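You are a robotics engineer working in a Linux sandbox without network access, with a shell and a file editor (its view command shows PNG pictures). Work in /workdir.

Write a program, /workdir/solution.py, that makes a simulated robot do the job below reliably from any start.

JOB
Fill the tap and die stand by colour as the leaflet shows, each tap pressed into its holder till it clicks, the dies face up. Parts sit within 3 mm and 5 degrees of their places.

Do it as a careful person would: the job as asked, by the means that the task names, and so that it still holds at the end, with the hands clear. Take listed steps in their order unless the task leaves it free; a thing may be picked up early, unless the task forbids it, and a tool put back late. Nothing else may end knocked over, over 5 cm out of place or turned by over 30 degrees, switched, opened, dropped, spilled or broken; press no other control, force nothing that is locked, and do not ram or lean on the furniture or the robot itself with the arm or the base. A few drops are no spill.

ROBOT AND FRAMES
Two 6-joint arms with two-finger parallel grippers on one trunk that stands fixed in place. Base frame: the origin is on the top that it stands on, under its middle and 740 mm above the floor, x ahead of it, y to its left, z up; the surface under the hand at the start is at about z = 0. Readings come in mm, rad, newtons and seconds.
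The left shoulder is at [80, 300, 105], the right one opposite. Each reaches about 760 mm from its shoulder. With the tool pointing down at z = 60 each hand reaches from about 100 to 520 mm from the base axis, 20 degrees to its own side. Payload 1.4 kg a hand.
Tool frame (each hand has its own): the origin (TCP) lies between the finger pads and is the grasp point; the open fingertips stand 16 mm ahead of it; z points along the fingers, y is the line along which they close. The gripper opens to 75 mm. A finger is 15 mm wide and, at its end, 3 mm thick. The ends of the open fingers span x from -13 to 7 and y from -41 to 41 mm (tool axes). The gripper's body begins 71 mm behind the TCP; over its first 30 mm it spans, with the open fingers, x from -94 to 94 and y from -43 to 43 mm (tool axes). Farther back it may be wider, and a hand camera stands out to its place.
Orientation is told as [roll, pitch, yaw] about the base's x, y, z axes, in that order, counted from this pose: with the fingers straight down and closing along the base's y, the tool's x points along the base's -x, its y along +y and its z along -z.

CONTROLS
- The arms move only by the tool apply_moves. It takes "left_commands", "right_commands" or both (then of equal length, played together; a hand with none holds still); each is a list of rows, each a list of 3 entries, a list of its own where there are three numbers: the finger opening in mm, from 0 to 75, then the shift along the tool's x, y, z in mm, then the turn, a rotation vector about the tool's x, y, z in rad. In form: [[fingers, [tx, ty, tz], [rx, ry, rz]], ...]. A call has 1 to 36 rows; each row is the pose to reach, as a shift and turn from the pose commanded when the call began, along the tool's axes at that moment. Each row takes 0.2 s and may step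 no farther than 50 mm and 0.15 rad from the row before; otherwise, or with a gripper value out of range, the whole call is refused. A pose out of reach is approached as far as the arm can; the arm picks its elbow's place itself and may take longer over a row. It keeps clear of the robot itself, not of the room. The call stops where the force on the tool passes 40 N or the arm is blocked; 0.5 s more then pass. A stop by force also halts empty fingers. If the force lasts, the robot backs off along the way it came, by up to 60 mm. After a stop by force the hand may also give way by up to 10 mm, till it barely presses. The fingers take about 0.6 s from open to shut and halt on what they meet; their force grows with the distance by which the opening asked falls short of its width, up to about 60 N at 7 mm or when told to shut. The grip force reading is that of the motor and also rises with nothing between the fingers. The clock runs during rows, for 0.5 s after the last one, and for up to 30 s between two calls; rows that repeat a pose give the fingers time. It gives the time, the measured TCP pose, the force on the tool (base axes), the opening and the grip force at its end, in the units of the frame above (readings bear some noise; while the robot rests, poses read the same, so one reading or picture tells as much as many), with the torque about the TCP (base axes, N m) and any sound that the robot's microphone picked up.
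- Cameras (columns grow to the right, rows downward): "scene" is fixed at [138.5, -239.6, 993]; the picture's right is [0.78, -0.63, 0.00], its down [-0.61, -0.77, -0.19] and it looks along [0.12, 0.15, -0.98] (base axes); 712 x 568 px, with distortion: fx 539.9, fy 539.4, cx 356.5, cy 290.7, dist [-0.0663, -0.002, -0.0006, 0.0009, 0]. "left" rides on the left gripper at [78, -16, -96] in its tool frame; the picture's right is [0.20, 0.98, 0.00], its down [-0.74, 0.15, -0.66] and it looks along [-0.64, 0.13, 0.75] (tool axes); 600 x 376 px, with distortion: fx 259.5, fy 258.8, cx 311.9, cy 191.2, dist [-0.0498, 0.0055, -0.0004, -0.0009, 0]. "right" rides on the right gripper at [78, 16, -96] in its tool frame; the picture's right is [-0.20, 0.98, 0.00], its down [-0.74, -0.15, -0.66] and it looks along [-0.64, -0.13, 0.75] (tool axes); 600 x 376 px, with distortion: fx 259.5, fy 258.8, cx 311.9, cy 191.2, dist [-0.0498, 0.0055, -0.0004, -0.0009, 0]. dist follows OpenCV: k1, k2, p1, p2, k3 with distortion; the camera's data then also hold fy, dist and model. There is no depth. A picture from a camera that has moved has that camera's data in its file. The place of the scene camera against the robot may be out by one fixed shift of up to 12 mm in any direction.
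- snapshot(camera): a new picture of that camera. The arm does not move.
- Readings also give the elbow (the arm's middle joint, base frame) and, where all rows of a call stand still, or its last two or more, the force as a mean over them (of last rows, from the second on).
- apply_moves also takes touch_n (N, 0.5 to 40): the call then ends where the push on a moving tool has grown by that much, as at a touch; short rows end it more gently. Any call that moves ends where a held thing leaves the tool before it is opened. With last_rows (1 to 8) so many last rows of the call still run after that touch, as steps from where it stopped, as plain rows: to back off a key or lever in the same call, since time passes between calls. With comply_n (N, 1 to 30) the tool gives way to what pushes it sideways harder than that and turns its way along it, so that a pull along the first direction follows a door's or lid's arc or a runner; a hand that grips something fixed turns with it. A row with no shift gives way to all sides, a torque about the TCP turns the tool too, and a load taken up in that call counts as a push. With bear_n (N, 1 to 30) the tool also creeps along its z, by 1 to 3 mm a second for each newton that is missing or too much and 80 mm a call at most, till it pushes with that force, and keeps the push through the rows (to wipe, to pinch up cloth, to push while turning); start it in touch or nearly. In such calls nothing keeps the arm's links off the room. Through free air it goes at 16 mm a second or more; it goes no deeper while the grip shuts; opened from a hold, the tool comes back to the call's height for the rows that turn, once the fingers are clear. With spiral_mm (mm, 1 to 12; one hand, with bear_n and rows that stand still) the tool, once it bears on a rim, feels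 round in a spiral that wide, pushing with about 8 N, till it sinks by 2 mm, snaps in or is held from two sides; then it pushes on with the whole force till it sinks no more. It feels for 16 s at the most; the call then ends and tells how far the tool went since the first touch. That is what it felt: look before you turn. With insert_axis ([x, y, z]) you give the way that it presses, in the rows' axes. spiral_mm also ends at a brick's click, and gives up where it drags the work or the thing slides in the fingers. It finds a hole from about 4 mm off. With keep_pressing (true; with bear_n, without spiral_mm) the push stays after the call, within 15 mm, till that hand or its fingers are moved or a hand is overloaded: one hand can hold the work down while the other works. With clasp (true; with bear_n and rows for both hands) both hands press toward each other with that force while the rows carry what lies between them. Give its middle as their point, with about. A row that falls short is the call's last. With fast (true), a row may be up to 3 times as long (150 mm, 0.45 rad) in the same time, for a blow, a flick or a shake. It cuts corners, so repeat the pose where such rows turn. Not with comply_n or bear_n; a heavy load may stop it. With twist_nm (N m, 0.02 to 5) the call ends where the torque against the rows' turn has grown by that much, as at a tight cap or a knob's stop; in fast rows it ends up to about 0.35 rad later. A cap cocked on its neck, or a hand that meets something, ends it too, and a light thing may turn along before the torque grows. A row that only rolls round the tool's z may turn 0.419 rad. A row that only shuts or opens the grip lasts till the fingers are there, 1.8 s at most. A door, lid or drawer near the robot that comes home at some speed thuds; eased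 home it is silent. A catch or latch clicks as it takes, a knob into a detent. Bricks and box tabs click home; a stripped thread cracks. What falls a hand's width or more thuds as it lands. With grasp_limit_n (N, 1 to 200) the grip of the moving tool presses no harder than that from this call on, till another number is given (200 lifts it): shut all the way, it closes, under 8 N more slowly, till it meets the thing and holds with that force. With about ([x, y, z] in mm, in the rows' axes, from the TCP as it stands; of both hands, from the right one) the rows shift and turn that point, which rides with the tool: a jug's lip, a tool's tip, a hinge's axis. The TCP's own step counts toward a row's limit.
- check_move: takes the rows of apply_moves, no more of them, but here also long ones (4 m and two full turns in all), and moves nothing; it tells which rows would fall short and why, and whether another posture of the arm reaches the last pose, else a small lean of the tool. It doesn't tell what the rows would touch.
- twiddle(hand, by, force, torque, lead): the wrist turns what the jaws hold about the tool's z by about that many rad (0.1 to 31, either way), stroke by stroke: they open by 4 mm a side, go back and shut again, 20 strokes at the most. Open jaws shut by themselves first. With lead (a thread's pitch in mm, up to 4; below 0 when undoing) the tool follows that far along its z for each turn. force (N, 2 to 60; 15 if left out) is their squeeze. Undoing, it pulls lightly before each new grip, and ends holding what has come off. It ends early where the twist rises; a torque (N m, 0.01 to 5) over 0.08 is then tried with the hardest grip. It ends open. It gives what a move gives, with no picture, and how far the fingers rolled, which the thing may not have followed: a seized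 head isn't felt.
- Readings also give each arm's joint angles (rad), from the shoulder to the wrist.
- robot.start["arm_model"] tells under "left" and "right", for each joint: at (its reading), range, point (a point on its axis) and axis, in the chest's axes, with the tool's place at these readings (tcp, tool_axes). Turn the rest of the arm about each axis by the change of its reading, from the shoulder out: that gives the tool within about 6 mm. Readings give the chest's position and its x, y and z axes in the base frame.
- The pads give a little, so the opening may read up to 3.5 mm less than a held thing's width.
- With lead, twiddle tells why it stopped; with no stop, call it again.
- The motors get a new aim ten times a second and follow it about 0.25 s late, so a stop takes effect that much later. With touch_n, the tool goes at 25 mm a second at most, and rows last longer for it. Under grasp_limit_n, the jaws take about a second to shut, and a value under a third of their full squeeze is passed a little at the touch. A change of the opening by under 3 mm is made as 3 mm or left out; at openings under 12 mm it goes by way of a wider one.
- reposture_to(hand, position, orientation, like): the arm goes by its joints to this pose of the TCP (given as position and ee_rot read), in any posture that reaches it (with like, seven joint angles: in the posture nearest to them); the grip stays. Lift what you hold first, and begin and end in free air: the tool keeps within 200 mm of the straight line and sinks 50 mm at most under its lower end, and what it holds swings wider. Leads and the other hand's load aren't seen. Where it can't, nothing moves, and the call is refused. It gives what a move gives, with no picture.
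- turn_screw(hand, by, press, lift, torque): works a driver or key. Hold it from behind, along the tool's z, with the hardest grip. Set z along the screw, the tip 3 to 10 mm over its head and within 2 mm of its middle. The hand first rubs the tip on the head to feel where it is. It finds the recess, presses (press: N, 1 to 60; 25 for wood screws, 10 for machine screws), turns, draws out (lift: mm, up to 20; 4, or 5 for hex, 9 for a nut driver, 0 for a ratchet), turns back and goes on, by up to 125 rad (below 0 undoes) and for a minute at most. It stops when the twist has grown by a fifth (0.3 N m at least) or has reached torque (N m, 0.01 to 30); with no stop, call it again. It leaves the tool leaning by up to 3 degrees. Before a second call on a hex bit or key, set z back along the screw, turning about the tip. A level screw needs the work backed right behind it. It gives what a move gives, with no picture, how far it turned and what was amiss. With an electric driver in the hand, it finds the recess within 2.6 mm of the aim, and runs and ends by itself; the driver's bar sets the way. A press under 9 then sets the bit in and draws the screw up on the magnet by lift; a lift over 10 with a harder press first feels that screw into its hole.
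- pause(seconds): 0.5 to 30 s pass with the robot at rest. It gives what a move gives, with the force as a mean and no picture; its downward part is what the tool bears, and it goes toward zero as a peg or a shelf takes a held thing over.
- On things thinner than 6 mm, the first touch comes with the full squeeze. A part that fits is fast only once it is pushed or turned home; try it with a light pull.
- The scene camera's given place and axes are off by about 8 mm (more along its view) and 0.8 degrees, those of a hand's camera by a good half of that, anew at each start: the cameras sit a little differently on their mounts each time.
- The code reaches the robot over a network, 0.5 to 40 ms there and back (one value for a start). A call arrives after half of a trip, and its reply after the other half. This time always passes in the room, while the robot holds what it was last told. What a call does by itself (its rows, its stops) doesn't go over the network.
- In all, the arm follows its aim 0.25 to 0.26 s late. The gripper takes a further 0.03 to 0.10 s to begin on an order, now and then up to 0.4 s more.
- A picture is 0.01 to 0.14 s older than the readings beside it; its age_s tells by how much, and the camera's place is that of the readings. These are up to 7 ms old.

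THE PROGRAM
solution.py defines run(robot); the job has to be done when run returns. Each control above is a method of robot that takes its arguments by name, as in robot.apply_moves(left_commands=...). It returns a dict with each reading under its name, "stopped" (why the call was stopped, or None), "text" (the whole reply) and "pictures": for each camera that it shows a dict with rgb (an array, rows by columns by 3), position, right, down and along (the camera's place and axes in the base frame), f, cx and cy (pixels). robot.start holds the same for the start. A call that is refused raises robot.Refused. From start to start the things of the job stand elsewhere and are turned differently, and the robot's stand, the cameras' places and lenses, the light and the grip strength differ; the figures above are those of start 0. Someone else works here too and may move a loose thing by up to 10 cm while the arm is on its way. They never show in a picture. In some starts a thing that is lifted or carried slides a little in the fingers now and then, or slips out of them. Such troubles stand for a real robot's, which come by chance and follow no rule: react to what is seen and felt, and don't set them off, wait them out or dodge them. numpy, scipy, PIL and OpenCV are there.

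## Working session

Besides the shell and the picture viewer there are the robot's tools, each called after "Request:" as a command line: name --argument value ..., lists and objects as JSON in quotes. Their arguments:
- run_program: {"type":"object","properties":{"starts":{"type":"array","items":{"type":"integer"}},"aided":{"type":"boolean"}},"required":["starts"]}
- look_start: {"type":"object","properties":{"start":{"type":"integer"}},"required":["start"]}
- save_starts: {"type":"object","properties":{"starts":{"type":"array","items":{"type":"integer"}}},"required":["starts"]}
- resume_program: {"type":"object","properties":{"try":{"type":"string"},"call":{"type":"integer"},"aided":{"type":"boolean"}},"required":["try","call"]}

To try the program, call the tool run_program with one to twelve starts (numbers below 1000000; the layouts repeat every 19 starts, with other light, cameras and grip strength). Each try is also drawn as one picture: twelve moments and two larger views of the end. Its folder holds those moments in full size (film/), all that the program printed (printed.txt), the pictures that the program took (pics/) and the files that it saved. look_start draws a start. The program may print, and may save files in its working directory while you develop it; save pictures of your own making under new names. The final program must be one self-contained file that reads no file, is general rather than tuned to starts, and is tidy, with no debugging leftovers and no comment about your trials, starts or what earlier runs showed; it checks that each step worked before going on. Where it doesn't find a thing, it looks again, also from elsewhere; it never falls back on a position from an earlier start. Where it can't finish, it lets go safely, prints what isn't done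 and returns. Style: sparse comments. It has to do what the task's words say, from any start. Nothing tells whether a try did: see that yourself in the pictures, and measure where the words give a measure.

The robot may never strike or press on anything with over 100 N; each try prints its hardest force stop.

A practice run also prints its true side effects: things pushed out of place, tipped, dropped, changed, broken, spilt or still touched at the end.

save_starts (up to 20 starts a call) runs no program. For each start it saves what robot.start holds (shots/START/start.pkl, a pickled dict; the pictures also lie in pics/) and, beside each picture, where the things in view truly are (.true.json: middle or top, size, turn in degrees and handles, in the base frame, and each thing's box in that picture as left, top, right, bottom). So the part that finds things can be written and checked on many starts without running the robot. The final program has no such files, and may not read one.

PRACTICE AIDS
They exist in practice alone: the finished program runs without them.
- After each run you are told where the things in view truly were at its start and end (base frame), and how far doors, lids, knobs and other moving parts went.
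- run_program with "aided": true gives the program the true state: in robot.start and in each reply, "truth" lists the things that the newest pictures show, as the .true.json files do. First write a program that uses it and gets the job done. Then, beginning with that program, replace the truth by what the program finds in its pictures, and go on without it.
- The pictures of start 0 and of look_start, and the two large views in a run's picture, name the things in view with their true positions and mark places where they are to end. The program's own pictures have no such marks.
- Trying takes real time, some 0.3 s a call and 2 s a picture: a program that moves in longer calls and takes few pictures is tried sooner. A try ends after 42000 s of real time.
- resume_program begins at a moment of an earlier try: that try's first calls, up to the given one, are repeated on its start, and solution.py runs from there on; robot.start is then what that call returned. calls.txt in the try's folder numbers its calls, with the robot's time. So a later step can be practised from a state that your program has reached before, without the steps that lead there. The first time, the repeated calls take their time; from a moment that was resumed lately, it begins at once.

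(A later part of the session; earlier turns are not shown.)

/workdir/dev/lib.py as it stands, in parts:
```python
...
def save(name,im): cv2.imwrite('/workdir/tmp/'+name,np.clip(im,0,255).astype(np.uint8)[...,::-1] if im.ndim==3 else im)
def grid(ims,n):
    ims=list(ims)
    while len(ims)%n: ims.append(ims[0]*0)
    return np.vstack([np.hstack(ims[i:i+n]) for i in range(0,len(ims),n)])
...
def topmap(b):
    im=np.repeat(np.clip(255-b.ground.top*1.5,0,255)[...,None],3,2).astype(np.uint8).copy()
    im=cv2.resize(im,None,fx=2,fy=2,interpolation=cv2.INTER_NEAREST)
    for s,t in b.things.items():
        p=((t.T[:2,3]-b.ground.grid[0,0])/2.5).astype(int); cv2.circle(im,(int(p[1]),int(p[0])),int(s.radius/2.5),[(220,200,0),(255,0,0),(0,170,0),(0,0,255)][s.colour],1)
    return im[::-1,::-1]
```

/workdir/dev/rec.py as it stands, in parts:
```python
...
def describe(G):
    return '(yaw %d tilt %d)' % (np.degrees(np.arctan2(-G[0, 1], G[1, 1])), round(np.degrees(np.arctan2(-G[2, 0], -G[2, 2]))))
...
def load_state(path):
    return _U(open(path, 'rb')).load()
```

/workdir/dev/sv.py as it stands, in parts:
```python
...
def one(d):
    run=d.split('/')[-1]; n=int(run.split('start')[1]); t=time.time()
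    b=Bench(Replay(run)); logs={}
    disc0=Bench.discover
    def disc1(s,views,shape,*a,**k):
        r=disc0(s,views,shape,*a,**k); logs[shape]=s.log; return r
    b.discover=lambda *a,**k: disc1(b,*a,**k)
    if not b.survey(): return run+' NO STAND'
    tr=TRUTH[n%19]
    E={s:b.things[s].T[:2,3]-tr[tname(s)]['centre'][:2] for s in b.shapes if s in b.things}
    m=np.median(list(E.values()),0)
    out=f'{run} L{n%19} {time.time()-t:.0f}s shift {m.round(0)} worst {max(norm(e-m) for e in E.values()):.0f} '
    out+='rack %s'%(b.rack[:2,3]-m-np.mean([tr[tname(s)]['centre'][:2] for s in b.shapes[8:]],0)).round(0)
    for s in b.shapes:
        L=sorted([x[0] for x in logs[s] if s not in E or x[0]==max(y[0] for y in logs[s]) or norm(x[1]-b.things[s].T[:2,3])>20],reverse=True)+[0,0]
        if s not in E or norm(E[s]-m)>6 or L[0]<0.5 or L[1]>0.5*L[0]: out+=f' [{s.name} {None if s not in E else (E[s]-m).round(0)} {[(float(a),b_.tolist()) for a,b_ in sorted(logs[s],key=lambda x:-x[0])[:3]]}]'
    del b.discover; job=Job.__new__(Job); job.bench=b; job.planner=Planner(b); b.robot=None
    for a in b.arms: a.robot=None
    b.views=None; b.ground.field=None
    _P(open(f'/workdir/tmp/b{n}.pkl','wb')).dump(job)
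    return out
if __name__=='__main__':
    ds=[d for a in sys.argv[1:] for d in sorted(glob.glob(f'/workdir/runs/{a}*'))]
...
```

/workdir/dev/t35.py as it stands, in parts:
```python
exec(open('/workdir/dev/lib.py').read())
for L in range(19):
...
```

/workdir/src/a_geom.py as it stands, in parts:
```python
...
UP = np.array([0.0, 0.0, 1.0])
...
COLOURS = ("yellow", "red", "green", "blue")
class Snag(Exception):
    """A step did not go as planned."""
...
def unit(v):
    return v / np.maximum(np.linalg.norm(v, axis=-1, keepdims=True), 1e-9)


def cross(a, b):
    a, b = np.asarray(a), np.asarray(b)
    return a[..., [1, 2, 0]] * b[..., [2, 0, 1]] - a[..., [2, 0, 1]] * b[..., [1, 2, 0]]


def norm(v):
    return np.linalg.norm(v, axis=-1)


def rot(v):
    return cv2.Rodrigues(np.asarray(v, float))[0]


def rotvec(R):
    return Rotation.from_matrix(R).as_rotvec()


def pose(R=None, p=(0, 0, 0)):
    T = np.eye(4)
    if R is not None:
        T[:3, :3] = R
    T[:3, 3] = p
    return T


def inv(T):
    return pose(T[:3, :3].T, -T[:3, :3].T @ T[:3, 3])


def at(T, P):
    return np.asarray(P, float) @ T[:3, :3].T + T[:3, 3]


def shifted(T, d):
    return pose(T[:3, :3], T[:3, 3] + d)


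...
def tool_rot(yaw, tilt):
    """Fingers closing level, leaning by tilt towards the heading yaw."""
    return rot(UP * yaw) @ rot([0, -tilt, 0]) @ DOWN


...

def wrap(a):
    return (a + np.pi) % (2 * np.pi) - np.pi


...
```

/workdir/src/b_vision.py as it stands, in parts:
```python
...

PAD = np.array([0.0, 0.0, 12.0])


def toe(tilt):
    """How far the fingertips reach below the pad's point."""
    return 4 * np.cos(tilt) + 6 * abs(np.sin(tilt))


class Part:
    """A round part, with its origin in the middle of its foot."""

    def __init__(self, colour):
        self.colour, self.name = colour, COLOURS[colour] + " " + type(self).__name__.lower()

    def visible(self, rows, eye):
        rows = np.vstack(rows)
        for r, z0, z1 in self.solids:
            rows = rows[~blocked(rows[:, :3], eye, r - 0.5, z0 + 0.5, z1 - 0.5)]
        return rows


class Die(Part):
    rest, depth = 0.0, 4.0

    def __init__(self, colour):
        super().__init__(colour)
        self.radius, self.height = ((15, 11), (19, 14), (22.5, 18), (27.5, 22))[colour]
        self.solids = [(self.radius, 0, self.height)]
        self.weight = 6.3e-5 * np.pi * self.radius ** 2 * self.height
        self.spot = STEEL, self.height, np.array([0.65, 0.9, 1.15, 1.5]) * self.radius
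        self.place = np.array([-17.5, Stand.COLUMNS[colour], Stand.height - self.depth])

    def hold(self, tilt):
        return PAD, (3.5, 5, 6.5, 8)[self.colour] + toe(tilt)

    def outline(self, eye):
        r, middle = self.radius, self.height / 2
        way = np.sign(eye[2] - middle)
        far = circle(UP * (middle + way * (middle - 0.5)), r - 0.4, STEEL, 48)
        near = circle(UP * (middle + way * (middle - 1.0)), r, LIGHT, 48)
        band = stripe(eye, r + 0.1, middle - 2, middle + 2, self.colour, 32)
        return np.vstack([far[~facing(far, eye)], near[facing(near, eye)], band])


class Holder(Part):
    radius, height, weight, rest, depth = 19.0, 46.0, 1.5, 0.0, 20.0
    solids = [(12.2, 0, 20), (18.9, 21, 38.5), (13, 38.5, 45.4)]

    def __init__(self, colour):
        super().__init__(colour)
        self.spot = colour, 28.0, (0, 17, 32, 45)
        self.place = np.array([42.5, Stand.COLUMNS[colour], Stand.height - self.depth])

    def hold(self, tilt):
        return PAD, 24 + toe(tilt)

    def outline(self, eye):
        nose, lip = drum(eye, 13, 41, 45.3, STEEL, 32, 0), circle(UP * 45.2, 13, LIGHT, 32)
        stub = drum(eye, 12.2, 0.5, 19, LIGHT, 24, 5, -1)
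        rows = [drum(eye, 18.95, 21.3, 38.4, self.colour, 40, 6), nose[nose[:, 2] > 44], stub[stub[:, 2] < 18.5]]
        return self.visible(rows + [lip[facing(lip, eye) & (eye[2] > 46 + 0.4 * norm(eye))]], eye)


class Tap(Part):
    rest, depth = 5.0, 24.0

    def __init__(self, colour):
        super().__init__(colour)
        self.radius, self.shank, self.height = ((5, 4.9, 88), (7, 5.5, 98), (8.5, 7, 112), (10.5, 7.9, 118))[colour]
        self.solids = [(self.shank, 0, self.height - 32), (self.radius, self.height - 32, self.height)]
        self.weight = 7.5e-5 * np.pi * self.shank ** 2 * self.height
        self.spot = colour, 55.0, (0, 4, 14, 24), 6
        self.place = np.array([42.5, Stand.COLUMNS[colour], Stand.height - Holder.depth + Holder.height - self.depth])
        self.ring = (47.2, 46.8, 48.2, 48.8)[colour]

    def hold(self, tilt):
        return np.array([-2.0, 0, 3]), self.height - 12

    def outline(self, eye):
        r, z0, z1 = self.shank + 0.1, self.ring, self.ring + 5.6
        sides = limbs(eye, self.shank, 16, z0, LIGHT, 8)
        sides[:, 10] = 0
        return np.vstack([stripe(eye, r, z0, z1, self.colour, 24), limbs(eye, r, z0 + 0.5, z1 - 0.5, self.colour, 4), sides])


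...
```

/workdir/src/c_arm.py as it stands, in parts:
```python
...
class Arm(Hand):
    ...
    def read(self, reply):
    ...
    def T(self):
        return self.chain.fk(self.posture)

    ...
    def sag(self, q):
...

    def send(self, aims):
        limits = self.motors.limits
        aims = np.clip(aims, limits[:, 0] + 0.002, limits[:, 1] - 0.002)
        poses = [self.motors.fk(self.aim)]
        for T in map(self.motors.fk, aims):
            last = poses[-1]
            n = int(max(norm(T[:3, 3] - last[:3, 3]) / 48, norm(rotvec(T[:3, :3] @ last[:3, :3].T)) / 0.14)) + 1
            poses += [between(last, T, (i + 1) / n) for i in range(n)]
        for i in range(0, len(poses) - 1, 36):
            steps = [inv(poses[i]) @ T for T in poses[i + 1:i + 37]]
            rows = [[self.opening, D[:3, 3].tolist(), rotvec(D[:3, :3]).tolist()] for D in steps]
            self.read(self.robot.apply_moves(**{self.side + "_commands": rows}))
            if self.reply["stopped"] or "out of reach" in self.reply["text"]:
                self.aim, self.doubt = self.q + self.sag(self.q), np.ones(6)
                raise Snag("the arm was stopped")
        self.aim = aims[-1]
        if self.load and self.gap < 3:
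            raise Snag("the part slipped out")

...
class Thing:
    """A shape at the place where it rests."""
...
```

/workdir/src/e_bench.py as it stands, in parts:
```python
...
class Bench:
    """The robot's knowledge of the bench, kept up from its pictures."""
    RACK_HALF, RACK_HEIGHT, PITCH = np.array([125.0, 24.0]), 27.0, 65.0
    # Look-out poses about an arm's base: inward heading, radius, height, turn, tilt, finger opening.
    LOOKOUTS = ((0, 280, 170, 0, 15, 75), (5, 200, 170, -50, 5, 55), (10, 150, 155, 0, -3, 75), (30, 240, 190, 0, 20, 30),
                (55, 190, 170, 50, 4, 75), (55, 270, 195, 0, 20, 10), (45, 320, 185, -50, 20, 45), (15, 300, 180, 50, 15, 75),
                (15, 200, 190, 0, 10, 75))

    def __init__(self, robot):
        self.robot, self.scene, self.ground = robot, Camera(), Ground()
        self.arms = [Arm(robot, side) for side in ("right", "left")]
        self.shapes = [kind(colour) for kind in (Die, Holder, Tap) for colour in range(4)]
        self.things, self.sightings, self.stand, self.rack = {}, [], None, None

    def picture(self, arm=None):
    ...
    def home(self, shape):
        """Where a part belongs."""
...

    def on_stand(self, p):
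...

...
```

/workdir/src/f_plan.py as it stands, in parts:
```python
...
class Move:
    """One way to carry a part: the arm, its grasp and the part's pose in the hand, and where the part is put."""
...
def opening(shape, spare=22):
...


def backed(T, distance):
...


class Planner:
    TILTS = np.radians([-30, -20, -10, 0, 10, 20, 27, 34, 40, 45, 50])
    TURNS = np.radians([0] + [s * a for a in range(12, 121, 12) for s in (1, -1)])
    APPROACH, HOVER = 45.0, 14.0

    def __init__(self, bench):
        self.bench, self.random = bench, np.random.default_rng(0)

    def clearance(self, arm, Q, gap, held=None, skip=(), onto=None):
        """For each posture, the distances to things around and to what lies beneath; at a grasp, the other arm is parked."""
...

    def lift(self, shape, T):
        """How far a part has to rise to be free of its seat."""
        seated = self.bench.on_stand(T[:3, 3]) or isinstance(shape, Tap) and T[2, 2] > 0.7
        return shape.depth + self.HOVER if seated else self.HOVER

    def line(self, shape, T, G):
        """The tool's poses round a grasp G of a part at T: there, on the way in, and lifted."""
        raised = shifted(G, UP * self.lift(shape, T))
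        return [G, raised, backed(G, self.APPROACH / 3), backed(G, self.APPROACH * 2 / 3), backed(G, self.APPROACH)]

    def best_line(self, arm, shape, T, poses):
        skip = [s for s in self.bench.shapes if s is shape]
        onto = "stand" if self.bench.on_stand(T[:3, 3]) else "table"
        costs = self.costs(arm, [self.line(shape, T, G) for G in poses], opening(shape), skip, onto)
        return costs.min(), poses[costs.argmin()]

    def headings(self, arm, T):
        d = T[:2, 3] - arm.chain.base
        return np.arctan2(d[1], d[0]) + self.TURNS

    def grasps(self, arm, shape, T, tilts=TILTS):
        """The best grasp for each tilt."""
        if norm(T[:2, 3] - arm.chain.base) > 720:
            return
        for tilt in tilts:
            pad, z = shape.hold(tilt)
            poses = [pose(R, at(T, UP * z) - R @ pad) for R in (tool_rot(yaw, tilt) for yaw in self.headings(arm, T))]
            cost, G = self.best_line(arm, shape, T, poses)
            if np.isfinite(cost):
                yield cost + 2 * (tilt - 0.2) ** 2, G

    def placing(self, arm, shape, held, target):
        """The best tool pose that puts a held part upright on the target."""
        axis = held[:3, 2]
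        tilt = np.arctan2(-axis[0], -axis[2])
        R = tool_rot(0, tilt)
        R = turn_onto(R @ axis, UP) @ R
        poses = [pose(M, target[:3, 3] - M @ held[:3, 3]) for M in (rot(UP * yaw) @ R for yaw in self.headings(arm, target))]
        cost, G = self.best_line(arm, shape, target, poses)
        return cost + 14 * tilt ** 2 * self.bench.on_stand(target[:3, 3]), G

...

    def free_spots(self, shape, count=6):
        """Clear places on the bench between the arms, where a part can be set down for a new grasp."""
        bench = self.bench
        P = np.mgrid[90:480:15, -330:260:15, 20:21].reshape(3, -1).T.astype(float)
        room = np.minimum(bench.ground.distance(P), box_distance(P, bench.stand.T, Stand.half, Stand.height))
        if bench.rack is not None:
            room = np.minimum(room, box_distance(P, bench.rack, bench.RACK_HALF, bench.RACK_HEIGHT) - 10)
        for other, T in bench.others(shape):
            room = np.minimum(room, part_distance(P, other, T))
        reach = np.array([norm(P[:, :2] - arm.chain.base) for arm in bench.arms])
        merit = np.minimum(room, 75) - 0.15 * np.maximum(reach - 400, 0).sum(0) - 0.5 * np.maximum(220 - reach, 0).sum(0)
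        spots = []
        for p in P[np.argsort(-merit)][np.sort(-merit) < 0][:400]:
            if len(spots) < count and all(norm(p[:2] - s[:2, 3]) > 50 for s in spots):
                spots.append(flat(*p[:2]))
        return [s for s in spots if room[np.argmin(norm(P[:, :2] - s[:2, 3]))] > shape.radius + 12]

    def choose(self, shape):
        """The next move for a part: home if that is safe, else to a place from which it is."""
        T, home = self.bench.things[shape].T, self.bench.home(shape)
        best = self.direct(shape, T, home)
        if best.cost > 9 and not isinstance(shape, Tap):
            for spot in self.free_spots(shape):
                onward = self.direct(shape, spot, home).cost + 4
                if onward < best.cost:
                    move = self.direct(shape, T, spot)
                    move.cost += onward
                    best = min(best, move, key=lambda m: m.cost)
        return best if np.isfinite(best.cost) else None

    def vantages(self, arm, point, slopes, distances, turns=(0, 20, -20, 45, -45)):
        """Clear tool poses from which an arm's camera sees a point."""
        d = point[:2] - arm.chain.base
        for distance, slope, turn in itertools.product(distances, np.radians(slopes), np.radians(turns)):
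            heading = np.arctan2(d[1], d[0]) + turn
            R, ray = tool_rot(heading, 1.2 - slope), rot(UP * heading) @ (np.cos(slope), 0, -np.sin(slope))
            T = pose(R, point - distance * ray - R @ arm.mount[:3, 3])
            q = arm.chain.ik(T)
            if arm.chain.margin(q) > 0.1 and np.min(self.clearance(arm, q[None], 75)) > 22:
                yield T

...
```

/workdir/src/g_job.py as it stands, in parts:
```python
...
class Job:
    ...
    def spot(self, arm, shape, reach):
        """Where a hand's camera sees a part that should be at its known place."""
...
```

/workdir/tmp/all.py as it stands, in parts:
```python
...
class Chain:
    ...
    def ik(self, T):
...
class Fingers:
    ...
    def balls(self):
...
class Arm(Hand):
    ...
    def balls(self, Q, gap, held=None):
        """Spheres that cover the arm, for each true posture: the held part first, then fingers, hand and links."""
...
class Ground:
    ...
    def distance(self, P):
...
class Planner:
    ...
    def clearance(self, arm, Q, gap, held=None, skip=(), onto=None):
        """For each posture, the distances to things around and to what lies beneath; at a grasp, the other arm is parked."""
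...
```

View /workdir/tmp/a.png

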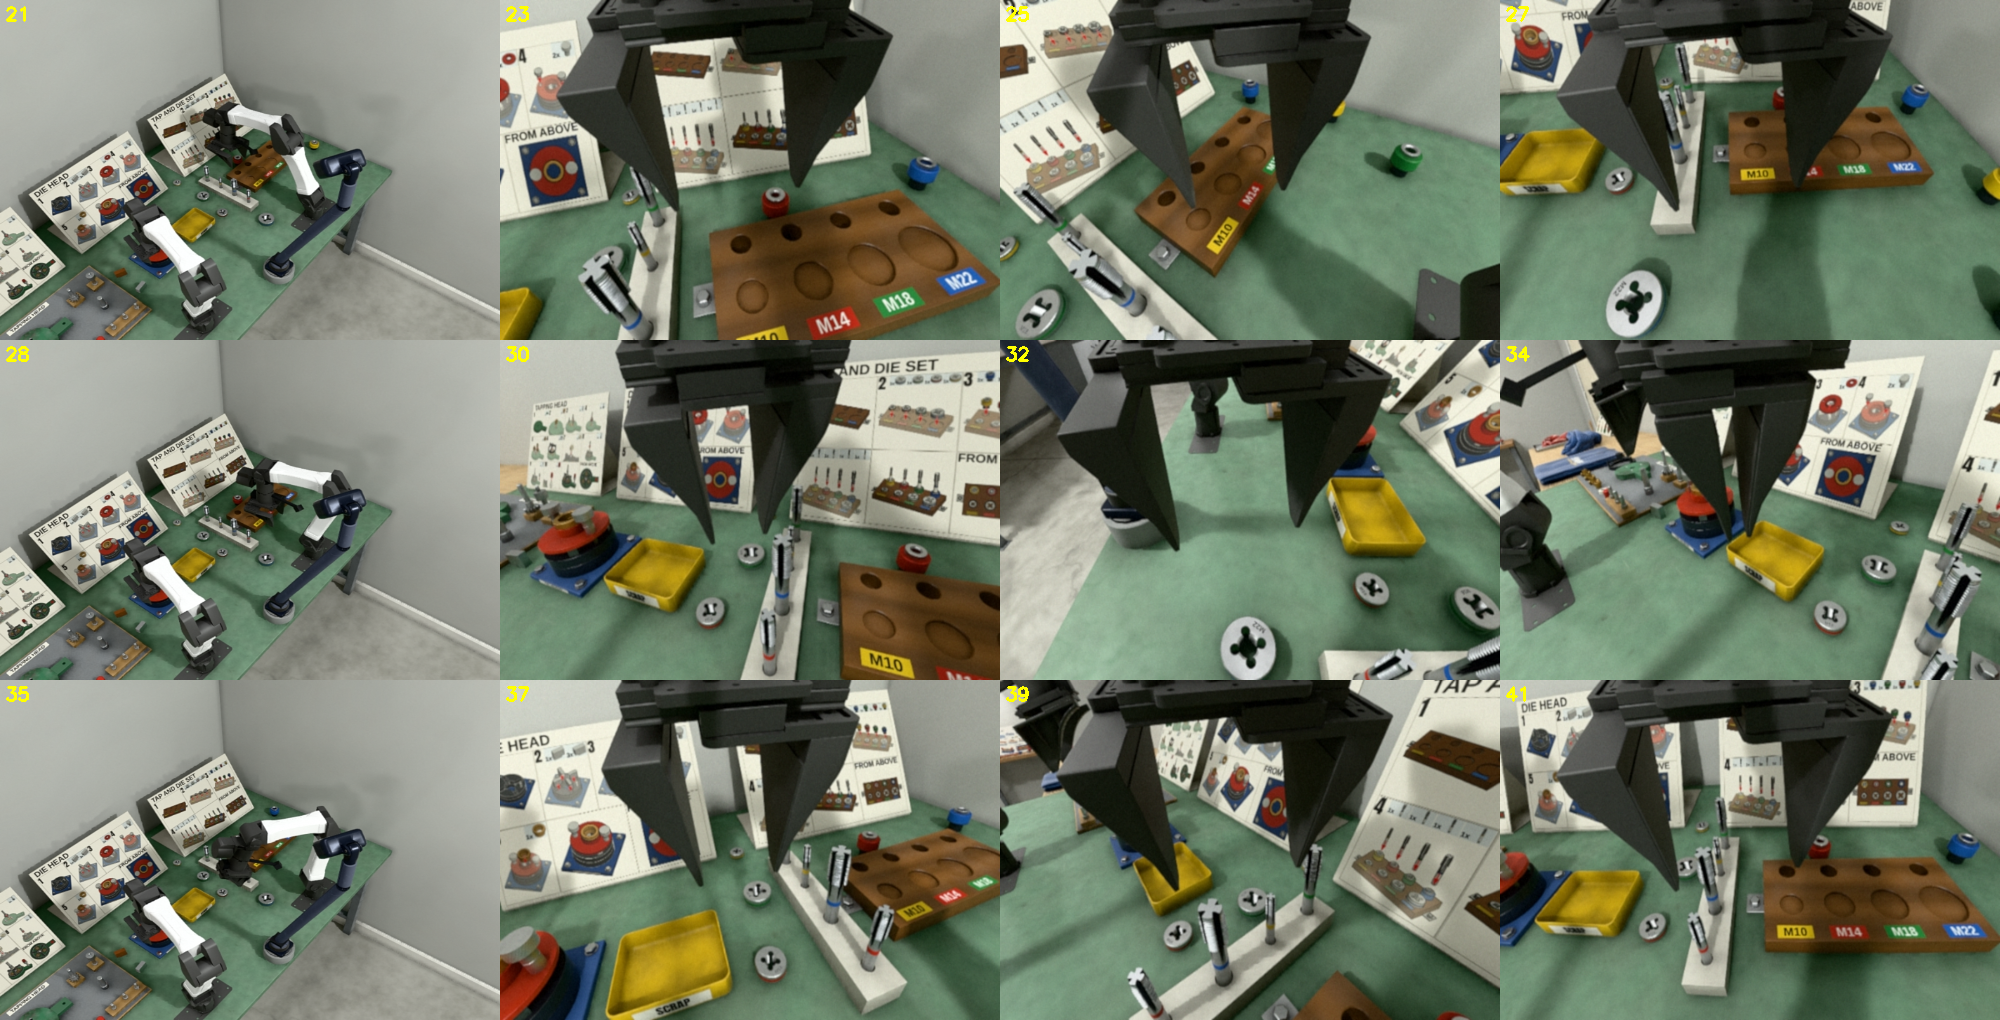

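```bash
cd /workdir; cp -r src tmp/src_v2; python3 - <<'E'
import re
def sub(f,a,b,n=1):
    s=open(f).read(); assert s.count(a)>=1,(f,a); 
    if n==1: assert s.count(a)==1,(f,a,s.count(a))
    open(f,'w').write(s.replace(a,b))
A='src/a_geom.py';B='src/b_vision.py';C='src/c_arm.py';E='src/e_bench.py';F='src/f_plan.py';G='src/g_job.py'
sub(A,'''def wrap(a):
    return (a + np.pi) % (2 * np.pi) - np.pi
''','''def frame(y, z):
    x = unit(cross(y, z))
    return np.c_[x, cross(z, x), z]


def upright(T):
    return T[2, 2] > 0.7


def lying(T):
    return abs(T[2, 2]) <= 0.7
''')
sub(B,'''PAD = np.array([0.0, 0.0, 12.0])


def toe(tilt):
    """How far the fingertips reach below the pad's point."""
    return 4 * np.cos(tilt) + 6 * abs(np.sin(tilt))


class Part:
    """A round part, with its origin in the middle of its foot."""

    def __init__(self, colour):
        self.colour, self.name = colour, COLOURS[colour] + " " + type(self).__name__.lower()
''','''PAD = np.array([0.0, 0.0, 12.0])


def toe(tilt):
    """How far the fingertips reach below the pad's point."""
    return 4 * np.cos(tilt) + 6 * abs(np.sin(tilt))


class Part:
    """A round part, with its origin in the middle of its foot."""

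    def __init__(self, colour):
        self.colour, self.name = colour, COLOURS[colour] + " " + type(self).__name__.lower()

    def hold(self, T, tilt):
        """Where the pads' point goes to take the part at T."""
        waist, bite = self.bite(T, tilt)
        p = at(T, UP * waist)
        return np.r_[p[:2], max(p[2] - bite, 1.0) + toe(tilt)]

    def laid(self, x, y, z, yaw, sag=0):
        """The pose on its side, with the marked spot over (x, y) and the foot dipping by the angle sag."""
        R = rot(UP * yaw) @ rot([0, np.pi / 2 - sag, 0])
        low = min(R[2, 2] * (end - self.mark) - r * np.cos(sag) for r, *ends in self.solids for end in ends)
        return pose(R, (x, y, z - low) - R[:, 2] * self.mark)
''')
sub(B,'''    rest, depth = 0.0, 4.0
''','''    rest, depth, sags = 0.0, 4.0, (0.0,)
''')
sub(B,'''        self.solids = [(self.radius, 0, self.height)]
''','''        self.solids, self.mark, self.slim = [(self.radius, 0, self.height)], self.height / 2, self.radius
''')
sub(B,'''    def hold(self, tilt):
        return PAD, (3.5, 5, 6.5, 8)[self.colour] + toe(tilt)
''','''    def bite(self, T, tilt):
        return self.mark, 8 if lying(T) else self.mark - max(5, 0.37 * self.height) + 2 * abs(tilt)
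''')
sub(B,'''    radius, height, weight, rest, depth = 19.0, 46.0, 1.5, 0.0, 20.0
''','''    radius, slim, height, mark, weight, rest, depth, sags = 19.0, 19.0, 46.0, 30.0, 1.5, 0.0, 20.0, (0.0, 0.3)
''')
sub(B,'''    def hold(self, tilt):
        return PAD, 24 + toe(tilt)
''','''    def bite(self, T, tilt):
        return self.mark, 6
''')
sub(B,'''    rest, depth = 5.0, 24.0
''','''    rest, depth, mark, sags = 5.0, 24.0, 50.5, (0.02,)
''')
sub(B,"self.radius, self.shank, self.height = ((5,","self.radius, self.slim, self.height = ((5,")
sub(B,"self.shank","self.slim",0)
sub(B,'''    def hold(self, tilt):
        return np.array([-2.0, 0, 3]), self.height - 12
''','''    def bite(self, T, tilt):
        return 66 if lying(T) else self.height - 16, 9
''')
sub(E,'''                (15, 200, 190, 0, 10, 75))''','''                (15, 200, 190, 0, 10, 75), (-40, 200, 190, 0, 10, 75))''')
sub(C,'''            self.read(self.robot.apply_moves(**{self.side + "_commands": rows}))
''','''            try:
                self.read(self.robot.apply_moves(**{self.side + "_commands": rows}))
            except self.robot.Refused:
                raise Snag("the move was refused")
''')
s=open(F).read()
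i=s.index('    def lift(self'); j=s.index('    def free_spots')
s=s[:i]+'''    def lift(self, shape, T):
        """How far a part has to rise to be free of its seat."""
        seated = upright(T) and (self.bench.on_stand(T[:3, 3]) or isinstance(shape, Tap))
        return shape.depth + self.HOVER if seated else self.HOVER

    def line(self, shape, T, G):
        """The tool's poses round a grasp G of a part at T: there, on the way in, and lifted."""
        raised = shifted(G, UP * self.lift(shape, T))
        return [G, raised, backed(G, self.APPROACH / 3), backed(G, self.APPROACH * 2 / 3), backed(G, self.APPROACH)]

    def best_line(self, arm, shape, T, tool_pose):
        """The cheapest of the tool's poses at a part, over all headings that its lie allows."""
        onto = "stand" if self.bench.on_stand(T[:3, 3]) else "table"

        def price(yaws):
            poses = [tool_pose(yaw) for yaw in yaws]
            costs = self.costs(arm, [self.line(shape, T, G) for G in poses], opening(shape), [shape], onto)
            for G in self.failed:
                costs += [40 * np.exp(-norm(rotvec(G[:3, :3].T @ H[:3, :3])) / 0.2 - norm((G - H)[:3, 3]) / 20) for H in poses]
            return costs.min(), yaws[costs.argmin()]

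        if lying(T):
            cost, yaw = price(np.arctan2(T[1, 2], T[0, 2]) + np.array([0, np.pi]))
        else:
            d = T[:2, 3] - arm.chain.base
            cost, yaw = price(np.arctan2(d[1], d[0]) + self.TURNS)
            if 5 < cost < np.inf:
                cost, yaw = price(yaw + np.radians([0, -8, -4, 4, 8]))
        return cost, tool_pose(yaw)

    def grasps(self, arm, shape, T):
        """The best grasp for each tilt."""
        key = arm.side, T.tobytes()
        if key not in self.known:
            self.known[key] = []
            for tilt in self.TILTS if norm(T[:2, 3] - arm.chain.base) < 720 else ():
                p = shape.hold(T, tilt)
                cost, G = self.best_line(arm, shape, T, lambda yaw: pose(tool_rot(yaw, tilt), p) @ pose(None, -PAD))
                if np.isfinite(cost):
                    self.known[key].append((cost + 2 * (tilt - 0.2) ** 2, G))
        return sorted(self.known[key], key=lambda g: g[0])

    def placing(self, arm, shape, held, target):
        """The best tool pose that puts a held part on the target, with the fingers closing level."""
        grip = inv(pose(frame((0, 1, 0), held[:3, 2]), held[:3, 3]))

        def tool_pose(yaw):
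            return pose(frame((-np.sin(yaw), np.cos(yaw), 0), target[:3, 2]), target[:3, 3]) @ grip

        tilt = np.arccos(np.clip(-held[2, 2], -1, 1))
        if upright(target) and tilt > 1.15:
            return np.inf, None
        cost, G = self.best_line(arm, shape, target, tool_pose)
        return cost + (14 * tilt ** 2 + 40 * tilt ** 4) * self.bench.on_stand(target[:3, 3]), G

    def direct(self, shape, T, target, limit=np.inf):
        best = Move(limit, None, None, None, target)
        for arm in self.bench.arms:
            if norm(target[:2, 3] - arm.chain.base) < 680:
                for cost, G in self.grasps(arm, shape, T):
                    if cost < best.cost:
                        cost += self.placing(arm, shape, inv(G) @ T, target)[0]
                        if cost < best.cost:
                            best = Move(cost, arm, G, inv(G) @ T, target)
        return best

'''+s[j:]
i=s.index('    def choose(self'); j=s.index('    def vantages')
s=s[:i]+'''    def cheapest(self, shape, T, stations):
        """The best move to any station; these are given with the cost of going on from them."""
        best = Move(np.inf, None, None, None, None)
        for onward, target in sorted(stations, key=lambda s: s[0]):
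            if onward + 1 < best.cost:
                move = self.direct(shape, T, target, best.cost - onward)
                if move.arm:
                    best, move.cost = move, move.cost + onward
        return best

    def choose(self, shape):
        """The next move for a part: home if that is safe, else to a place and a lie from which it gets there."""
        T, stations, self.known = self.bench.things[shape].T, [(0, self.bench.home(shape))], {}
        best = self.cheapest(shape, T, stations)
        if best.cost > 9:
            spots = self.free_spots(shape)
            if not isinstance(shape, Tap):
                stations += [(self.cheapest(shape, spot, stations).cost + 4, spot) for spot in spots]
                best = self.cheapest(shape, T, stations)
            if not upright(T) and best.cost > 25:
                lies = [shape.laid(*spot[:3, 3], yaw, shape.sags[0]) for spot in spots for yaw in np.arange(12) * np.pi / 6]
                nearest = sorted(stations, key=lambda s: s[0])[:3]
                best = self.cheapest(shape, T, stations + [(self.cheapest(shape, lie, nearest).cost + 12, lie) for lie in lies])
        return best

'''+s[j:]
s=s.replace("        self.bench, self.random = bench, np.random.default_rng(0)\n","        self.bench, self.random = bench, np.random.default_rng(0)\n        self.failed, self.known = [], {}\n")
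s=s.replace("TILTS = np.radians([-30, -20, -10, 0, 10, 20, 27, 34, 40, 45, 50])","TILTS = np.radians([-42, -37, -30, -20, -10, 0, 10, 20, 27, 32, 36, 40, 44, 48])")
open(F,'w').write(s)
E
cat > dev/t36.py <<'E'
exec(open('/workdir/dev/lib.py').read())
import multiprocessing as mp
def fresh(n):
    job=load_state(f'/workdir/tmp/b{n}.pkl'); b=job.bench
    for s in b.shapes: s.__init__(s.colour)
    job.planner=Planner(b); return job
def one(n):
    job=fresh(n); b=job.bench; p=job.planner; out=[]; t=time.time()
    for k in range(3):
        todo=[s for s in b.shapes[4*k:4*k+4] if s in b.things]; late=[]
        while todo:
            s=todo.pop(0); m=p.choose(s)
            if m.cost>15 and s not in late and todo: late.append(s); todo.append(s); continue
            out.append(s.name[0]+s.name.split()[1][0]+':'+(f'{m.arm.side[0]}{describe(m.grasp)[5:-1].replace(" tilt ","/")}' if m.arm else '')+f'={m.cost:.0f}'+('' if m.arm is None or b.on_stand(m.target[:3,3]) else '*'))
            b.things[s]=Thing(s,b.home(s))
    return f'{n} L{n%19} {time.time()-t:.0f}s '+' '.join(out)
if __name__=='__main__':
    with mp.get_context('fork').Pool(2) as P:
        for o in P.imap(one,[int(a) for a in sys.argv[1:]]): print(o,flush=True)
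E
export OMP_NUM_THREADS=1 OPENBLAS_NUM_THREADS=1; python3 dev/t36.py 95 200 201 202 203 210 215 217 223 224
```

```text
95 L0 16s yd:l-35/36=11* rd:r69/20=6 gd:l-94/20=10* bd:r130/0=3 yh:r8/10=3 rh:r12/20=4 gh:r86/0=4 bh:r-3/20=4 yt:r22/20=3 rt:r34/20=3 gt:r42/32=9 bt:r52/20=3
200 L10 42s rd:r97/10=10 gd:r0/20=7 bd:r70/10=3 yd:r99/44=35* yh:r-51/44=7* gh:r-56/-10=12 bh:r-67/32=8* rh:r16/36=25* yt:r18/20=3 rt:r80/10=3 gt:r37/27=5 bt:r48/20=3
201 L11 31s rd:l-79/27=9 gd:l-13/27=9* bd:r75/0=2 yd:r16/48=40* yh:r-17/10=3 rh:r46/10=5 gh:r-54/40=13* bh:r-65/36=8* yt:r18/20=3 rt:r19/20=3 gt:r37/27=5 bt:r48/20=3
202 L12 5s yd:r23/20=6 rd:r54/0=3 gd:r6/10=4 bd:r65/0=2 yh:r32/0=4 rh:r-10/27=8 gh:r-94/0=2 bh:r-84/20=7 yt:r-5/10=2 rt:r5/10=2 gt:r15/20=3 bt:r22/20=3
203 L13 11s yd:l-38/20=6 rd:r35/10=7 gd:l-90/27=11* bd:r94/0=3 yh:r-75/10=4 rh:r10/10=3 gh:r-28/0=3 bh:r-9/20=5 yt:r20/20=3 rt:r82/10=3 gt:r38/27=5 bt:r50/20=3
210 L1 23s yd:l0/20=6 rd:l-123/10=15 gd:l-97/27=10* bd:l23/-30=15* yh:r-25/10=2 rh:r-13/0=3 gh:r-43/-10=13 bh:r-12/10=4 yt:l-19/20=3 rt:r82/10=3 gt:r47/20=3 bt:r62/20=3
215 L6 9s yd:r-13/40=15* rd:r-11/0=5 gd:r96/10=6 bd:r84/0=3 rh:r-5/10=6 gh:r-97/10=4 bh:r-38/20=5 yt:r4/10=2 rt:r1/10=2 gt:r25/20=3 bt:r20/20=3
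217 L8 11s yd:l32/10=6 rd:r51/10=7 gd:l-8/27=8 bd:r23/0=5 yh:r-36/10=3 rh:r-14/10=4 gh:r3/0=4 bh:r-87/36=11* yt:l-17/20=3 rt:r80/10=3 gt:r47/27=5 bt:r59/20=3
223 L14 11s yd:l0/20=6 rd:r67/10=4 gd:r82/20=9 bd:r-32/-10=8 yh:r-38/10=2 rh:r-67/48=10* gh:r3/0=2 bh:r-40/20=4 yt:r15/20=3 rt:r28/20=3 gt:r35/32=9 bt:r45/20=3
224 L15 20s yd:l-112/-10=9 rd:l-32/10=11 gd:l-13/10=8* bd:r5/-20=10 yh:r-3/-10=7 rh:r-32/10=4 gh:r-15/0=3 bh:r104/0=7 yt:l-19/20=3 rt:r71/10=3 gt:r47/20=3 bt:r62/20=3
```

```bash
cd /workdir; export OMP_NUM_THREADS=1 OPENBLAS_NUM_THREADS=1; cat > dev/t37.py <<'E'
exec(open('/workdir/dev/t36.py').read().split('def one')[0])
ims=[]
for n,k in ((200,0),(201,0),(200,5),(210,3)):
    job=fresh(n); b=job.bench; p=job.planner; s=b.shapes[k]
    for o in b.shapes[:4]:
        if o is not s and (k!=3): b.things[o]=Thing(o,b.home(o))
    T=b.things[s].T; print(n,s.name,T[:3,3])
    for arm in b.arms:
        for c,G in p.grasps(arm,s,T)[:3]:
            Q=np.array([arm.chain.ik(x) for x in p.line(s,T,G)]); C,r=arm.balls(Q,opening(s)); g=b.ground.distance(C)-r; near,below=p.clearance(arm,Q,opening(s),None,[s],'table')
            i=np.unravel_index(g.argmin(),g.shape)
            print('  ',arm.side,describe(G),round(c,1),'margin %.2f near %.0f below %.0f ground %.0f at'%(min(map(arm.chain.margin,Q)),near.min(),below.min(),g.min()),C[i].round().astype(int).tolist(),'r',r[i[1]],'q',Q[0])
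    ims.append(topmap(b))
save('a.png',grid([ims[0],ims[1],ims[3]],3))
E
python3 dev/t37.py
```

```text
200 yellow die [517.31 -22.7    0.  ]
   right (yaw 99 tilt 48) 22.8 margin 0.29 near 5 below 6 ground 11 at [564, -65, 63] r 13.0 q [ 0.35  0.99  0.9   1.06  0.75 -1.29]
   right (yaw 99 tilt 44) 25.3 margin 0.25 near 4 below 15 ground 12 at [563, -62, 66] r 13.0 q [ 0.37  1.01  0.84  1.1   0.82 -1.28]
   right (yaw 99 tilt 40) 28.2 margin 0.19 near 4 below 19 ground 14 at [562, -58, 70] r 13.0 q [ 0.39  1.03  0.78  1.16  0.89 -1.27]
201 yellow die [580.17  79.45   0.  ]
   right (yaw 16 tilt 48) 17.0 margin 0.82 near 6 below 6 ground 8 at [557, 110, 79] r 10.0 q [0.69 1.04 0.9  0.43 1.86 0.29]
200 red holder [ 574.71 -408.38    0.  ]
   right (yaw 16 tilt 36) 17.0 margin 0.87 near 6 below 39 ground 6 at [588, -437, 31] r 1.5 q [-0.28  0.67  1.35  0.58  1.26 -0.47]
   right (yaw 16 tilt 32) 18.0 margin 0.74 near 5 below 39 ground 5 at [588, -437, 30] r 1.5 q [-0.27  0.73  1.23  0.71  1.29 -0.48]
   right (yaw 4 tilt 40) 24.0 margin 1.09 near 4 below 39 ground 4 at [577, -377, 31] r 1.5 q [-0.26  0.59  1.53  0.37  1.36 -0.26]
210 blue die [ 39.08 104.75   0.  ]
   left (yaw 23 tilt -30) 5.3 margin 0.46 near 16 below 23 ground 16 at [33, 85, 146] r 19.0 q [ 0.98 -0.16  2.6   0.81  1.04  1.37]
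   left (yaw 31 tilt -37) 6.0 margin 0.36 near 16 below 23 ground 18 at [88, 195, 37] r 13.0 q [ 0.87 -0.17  2.69  0.74  0.92  1.39]
   left (yaw 31 tilt -42) 11.5 margin 0.36 near 10 below 13 ground 10 at [89, 195, 29] r 13.0 q [ 0.81 -0.09  2.69  0.72  0.84  1.3 ]
```

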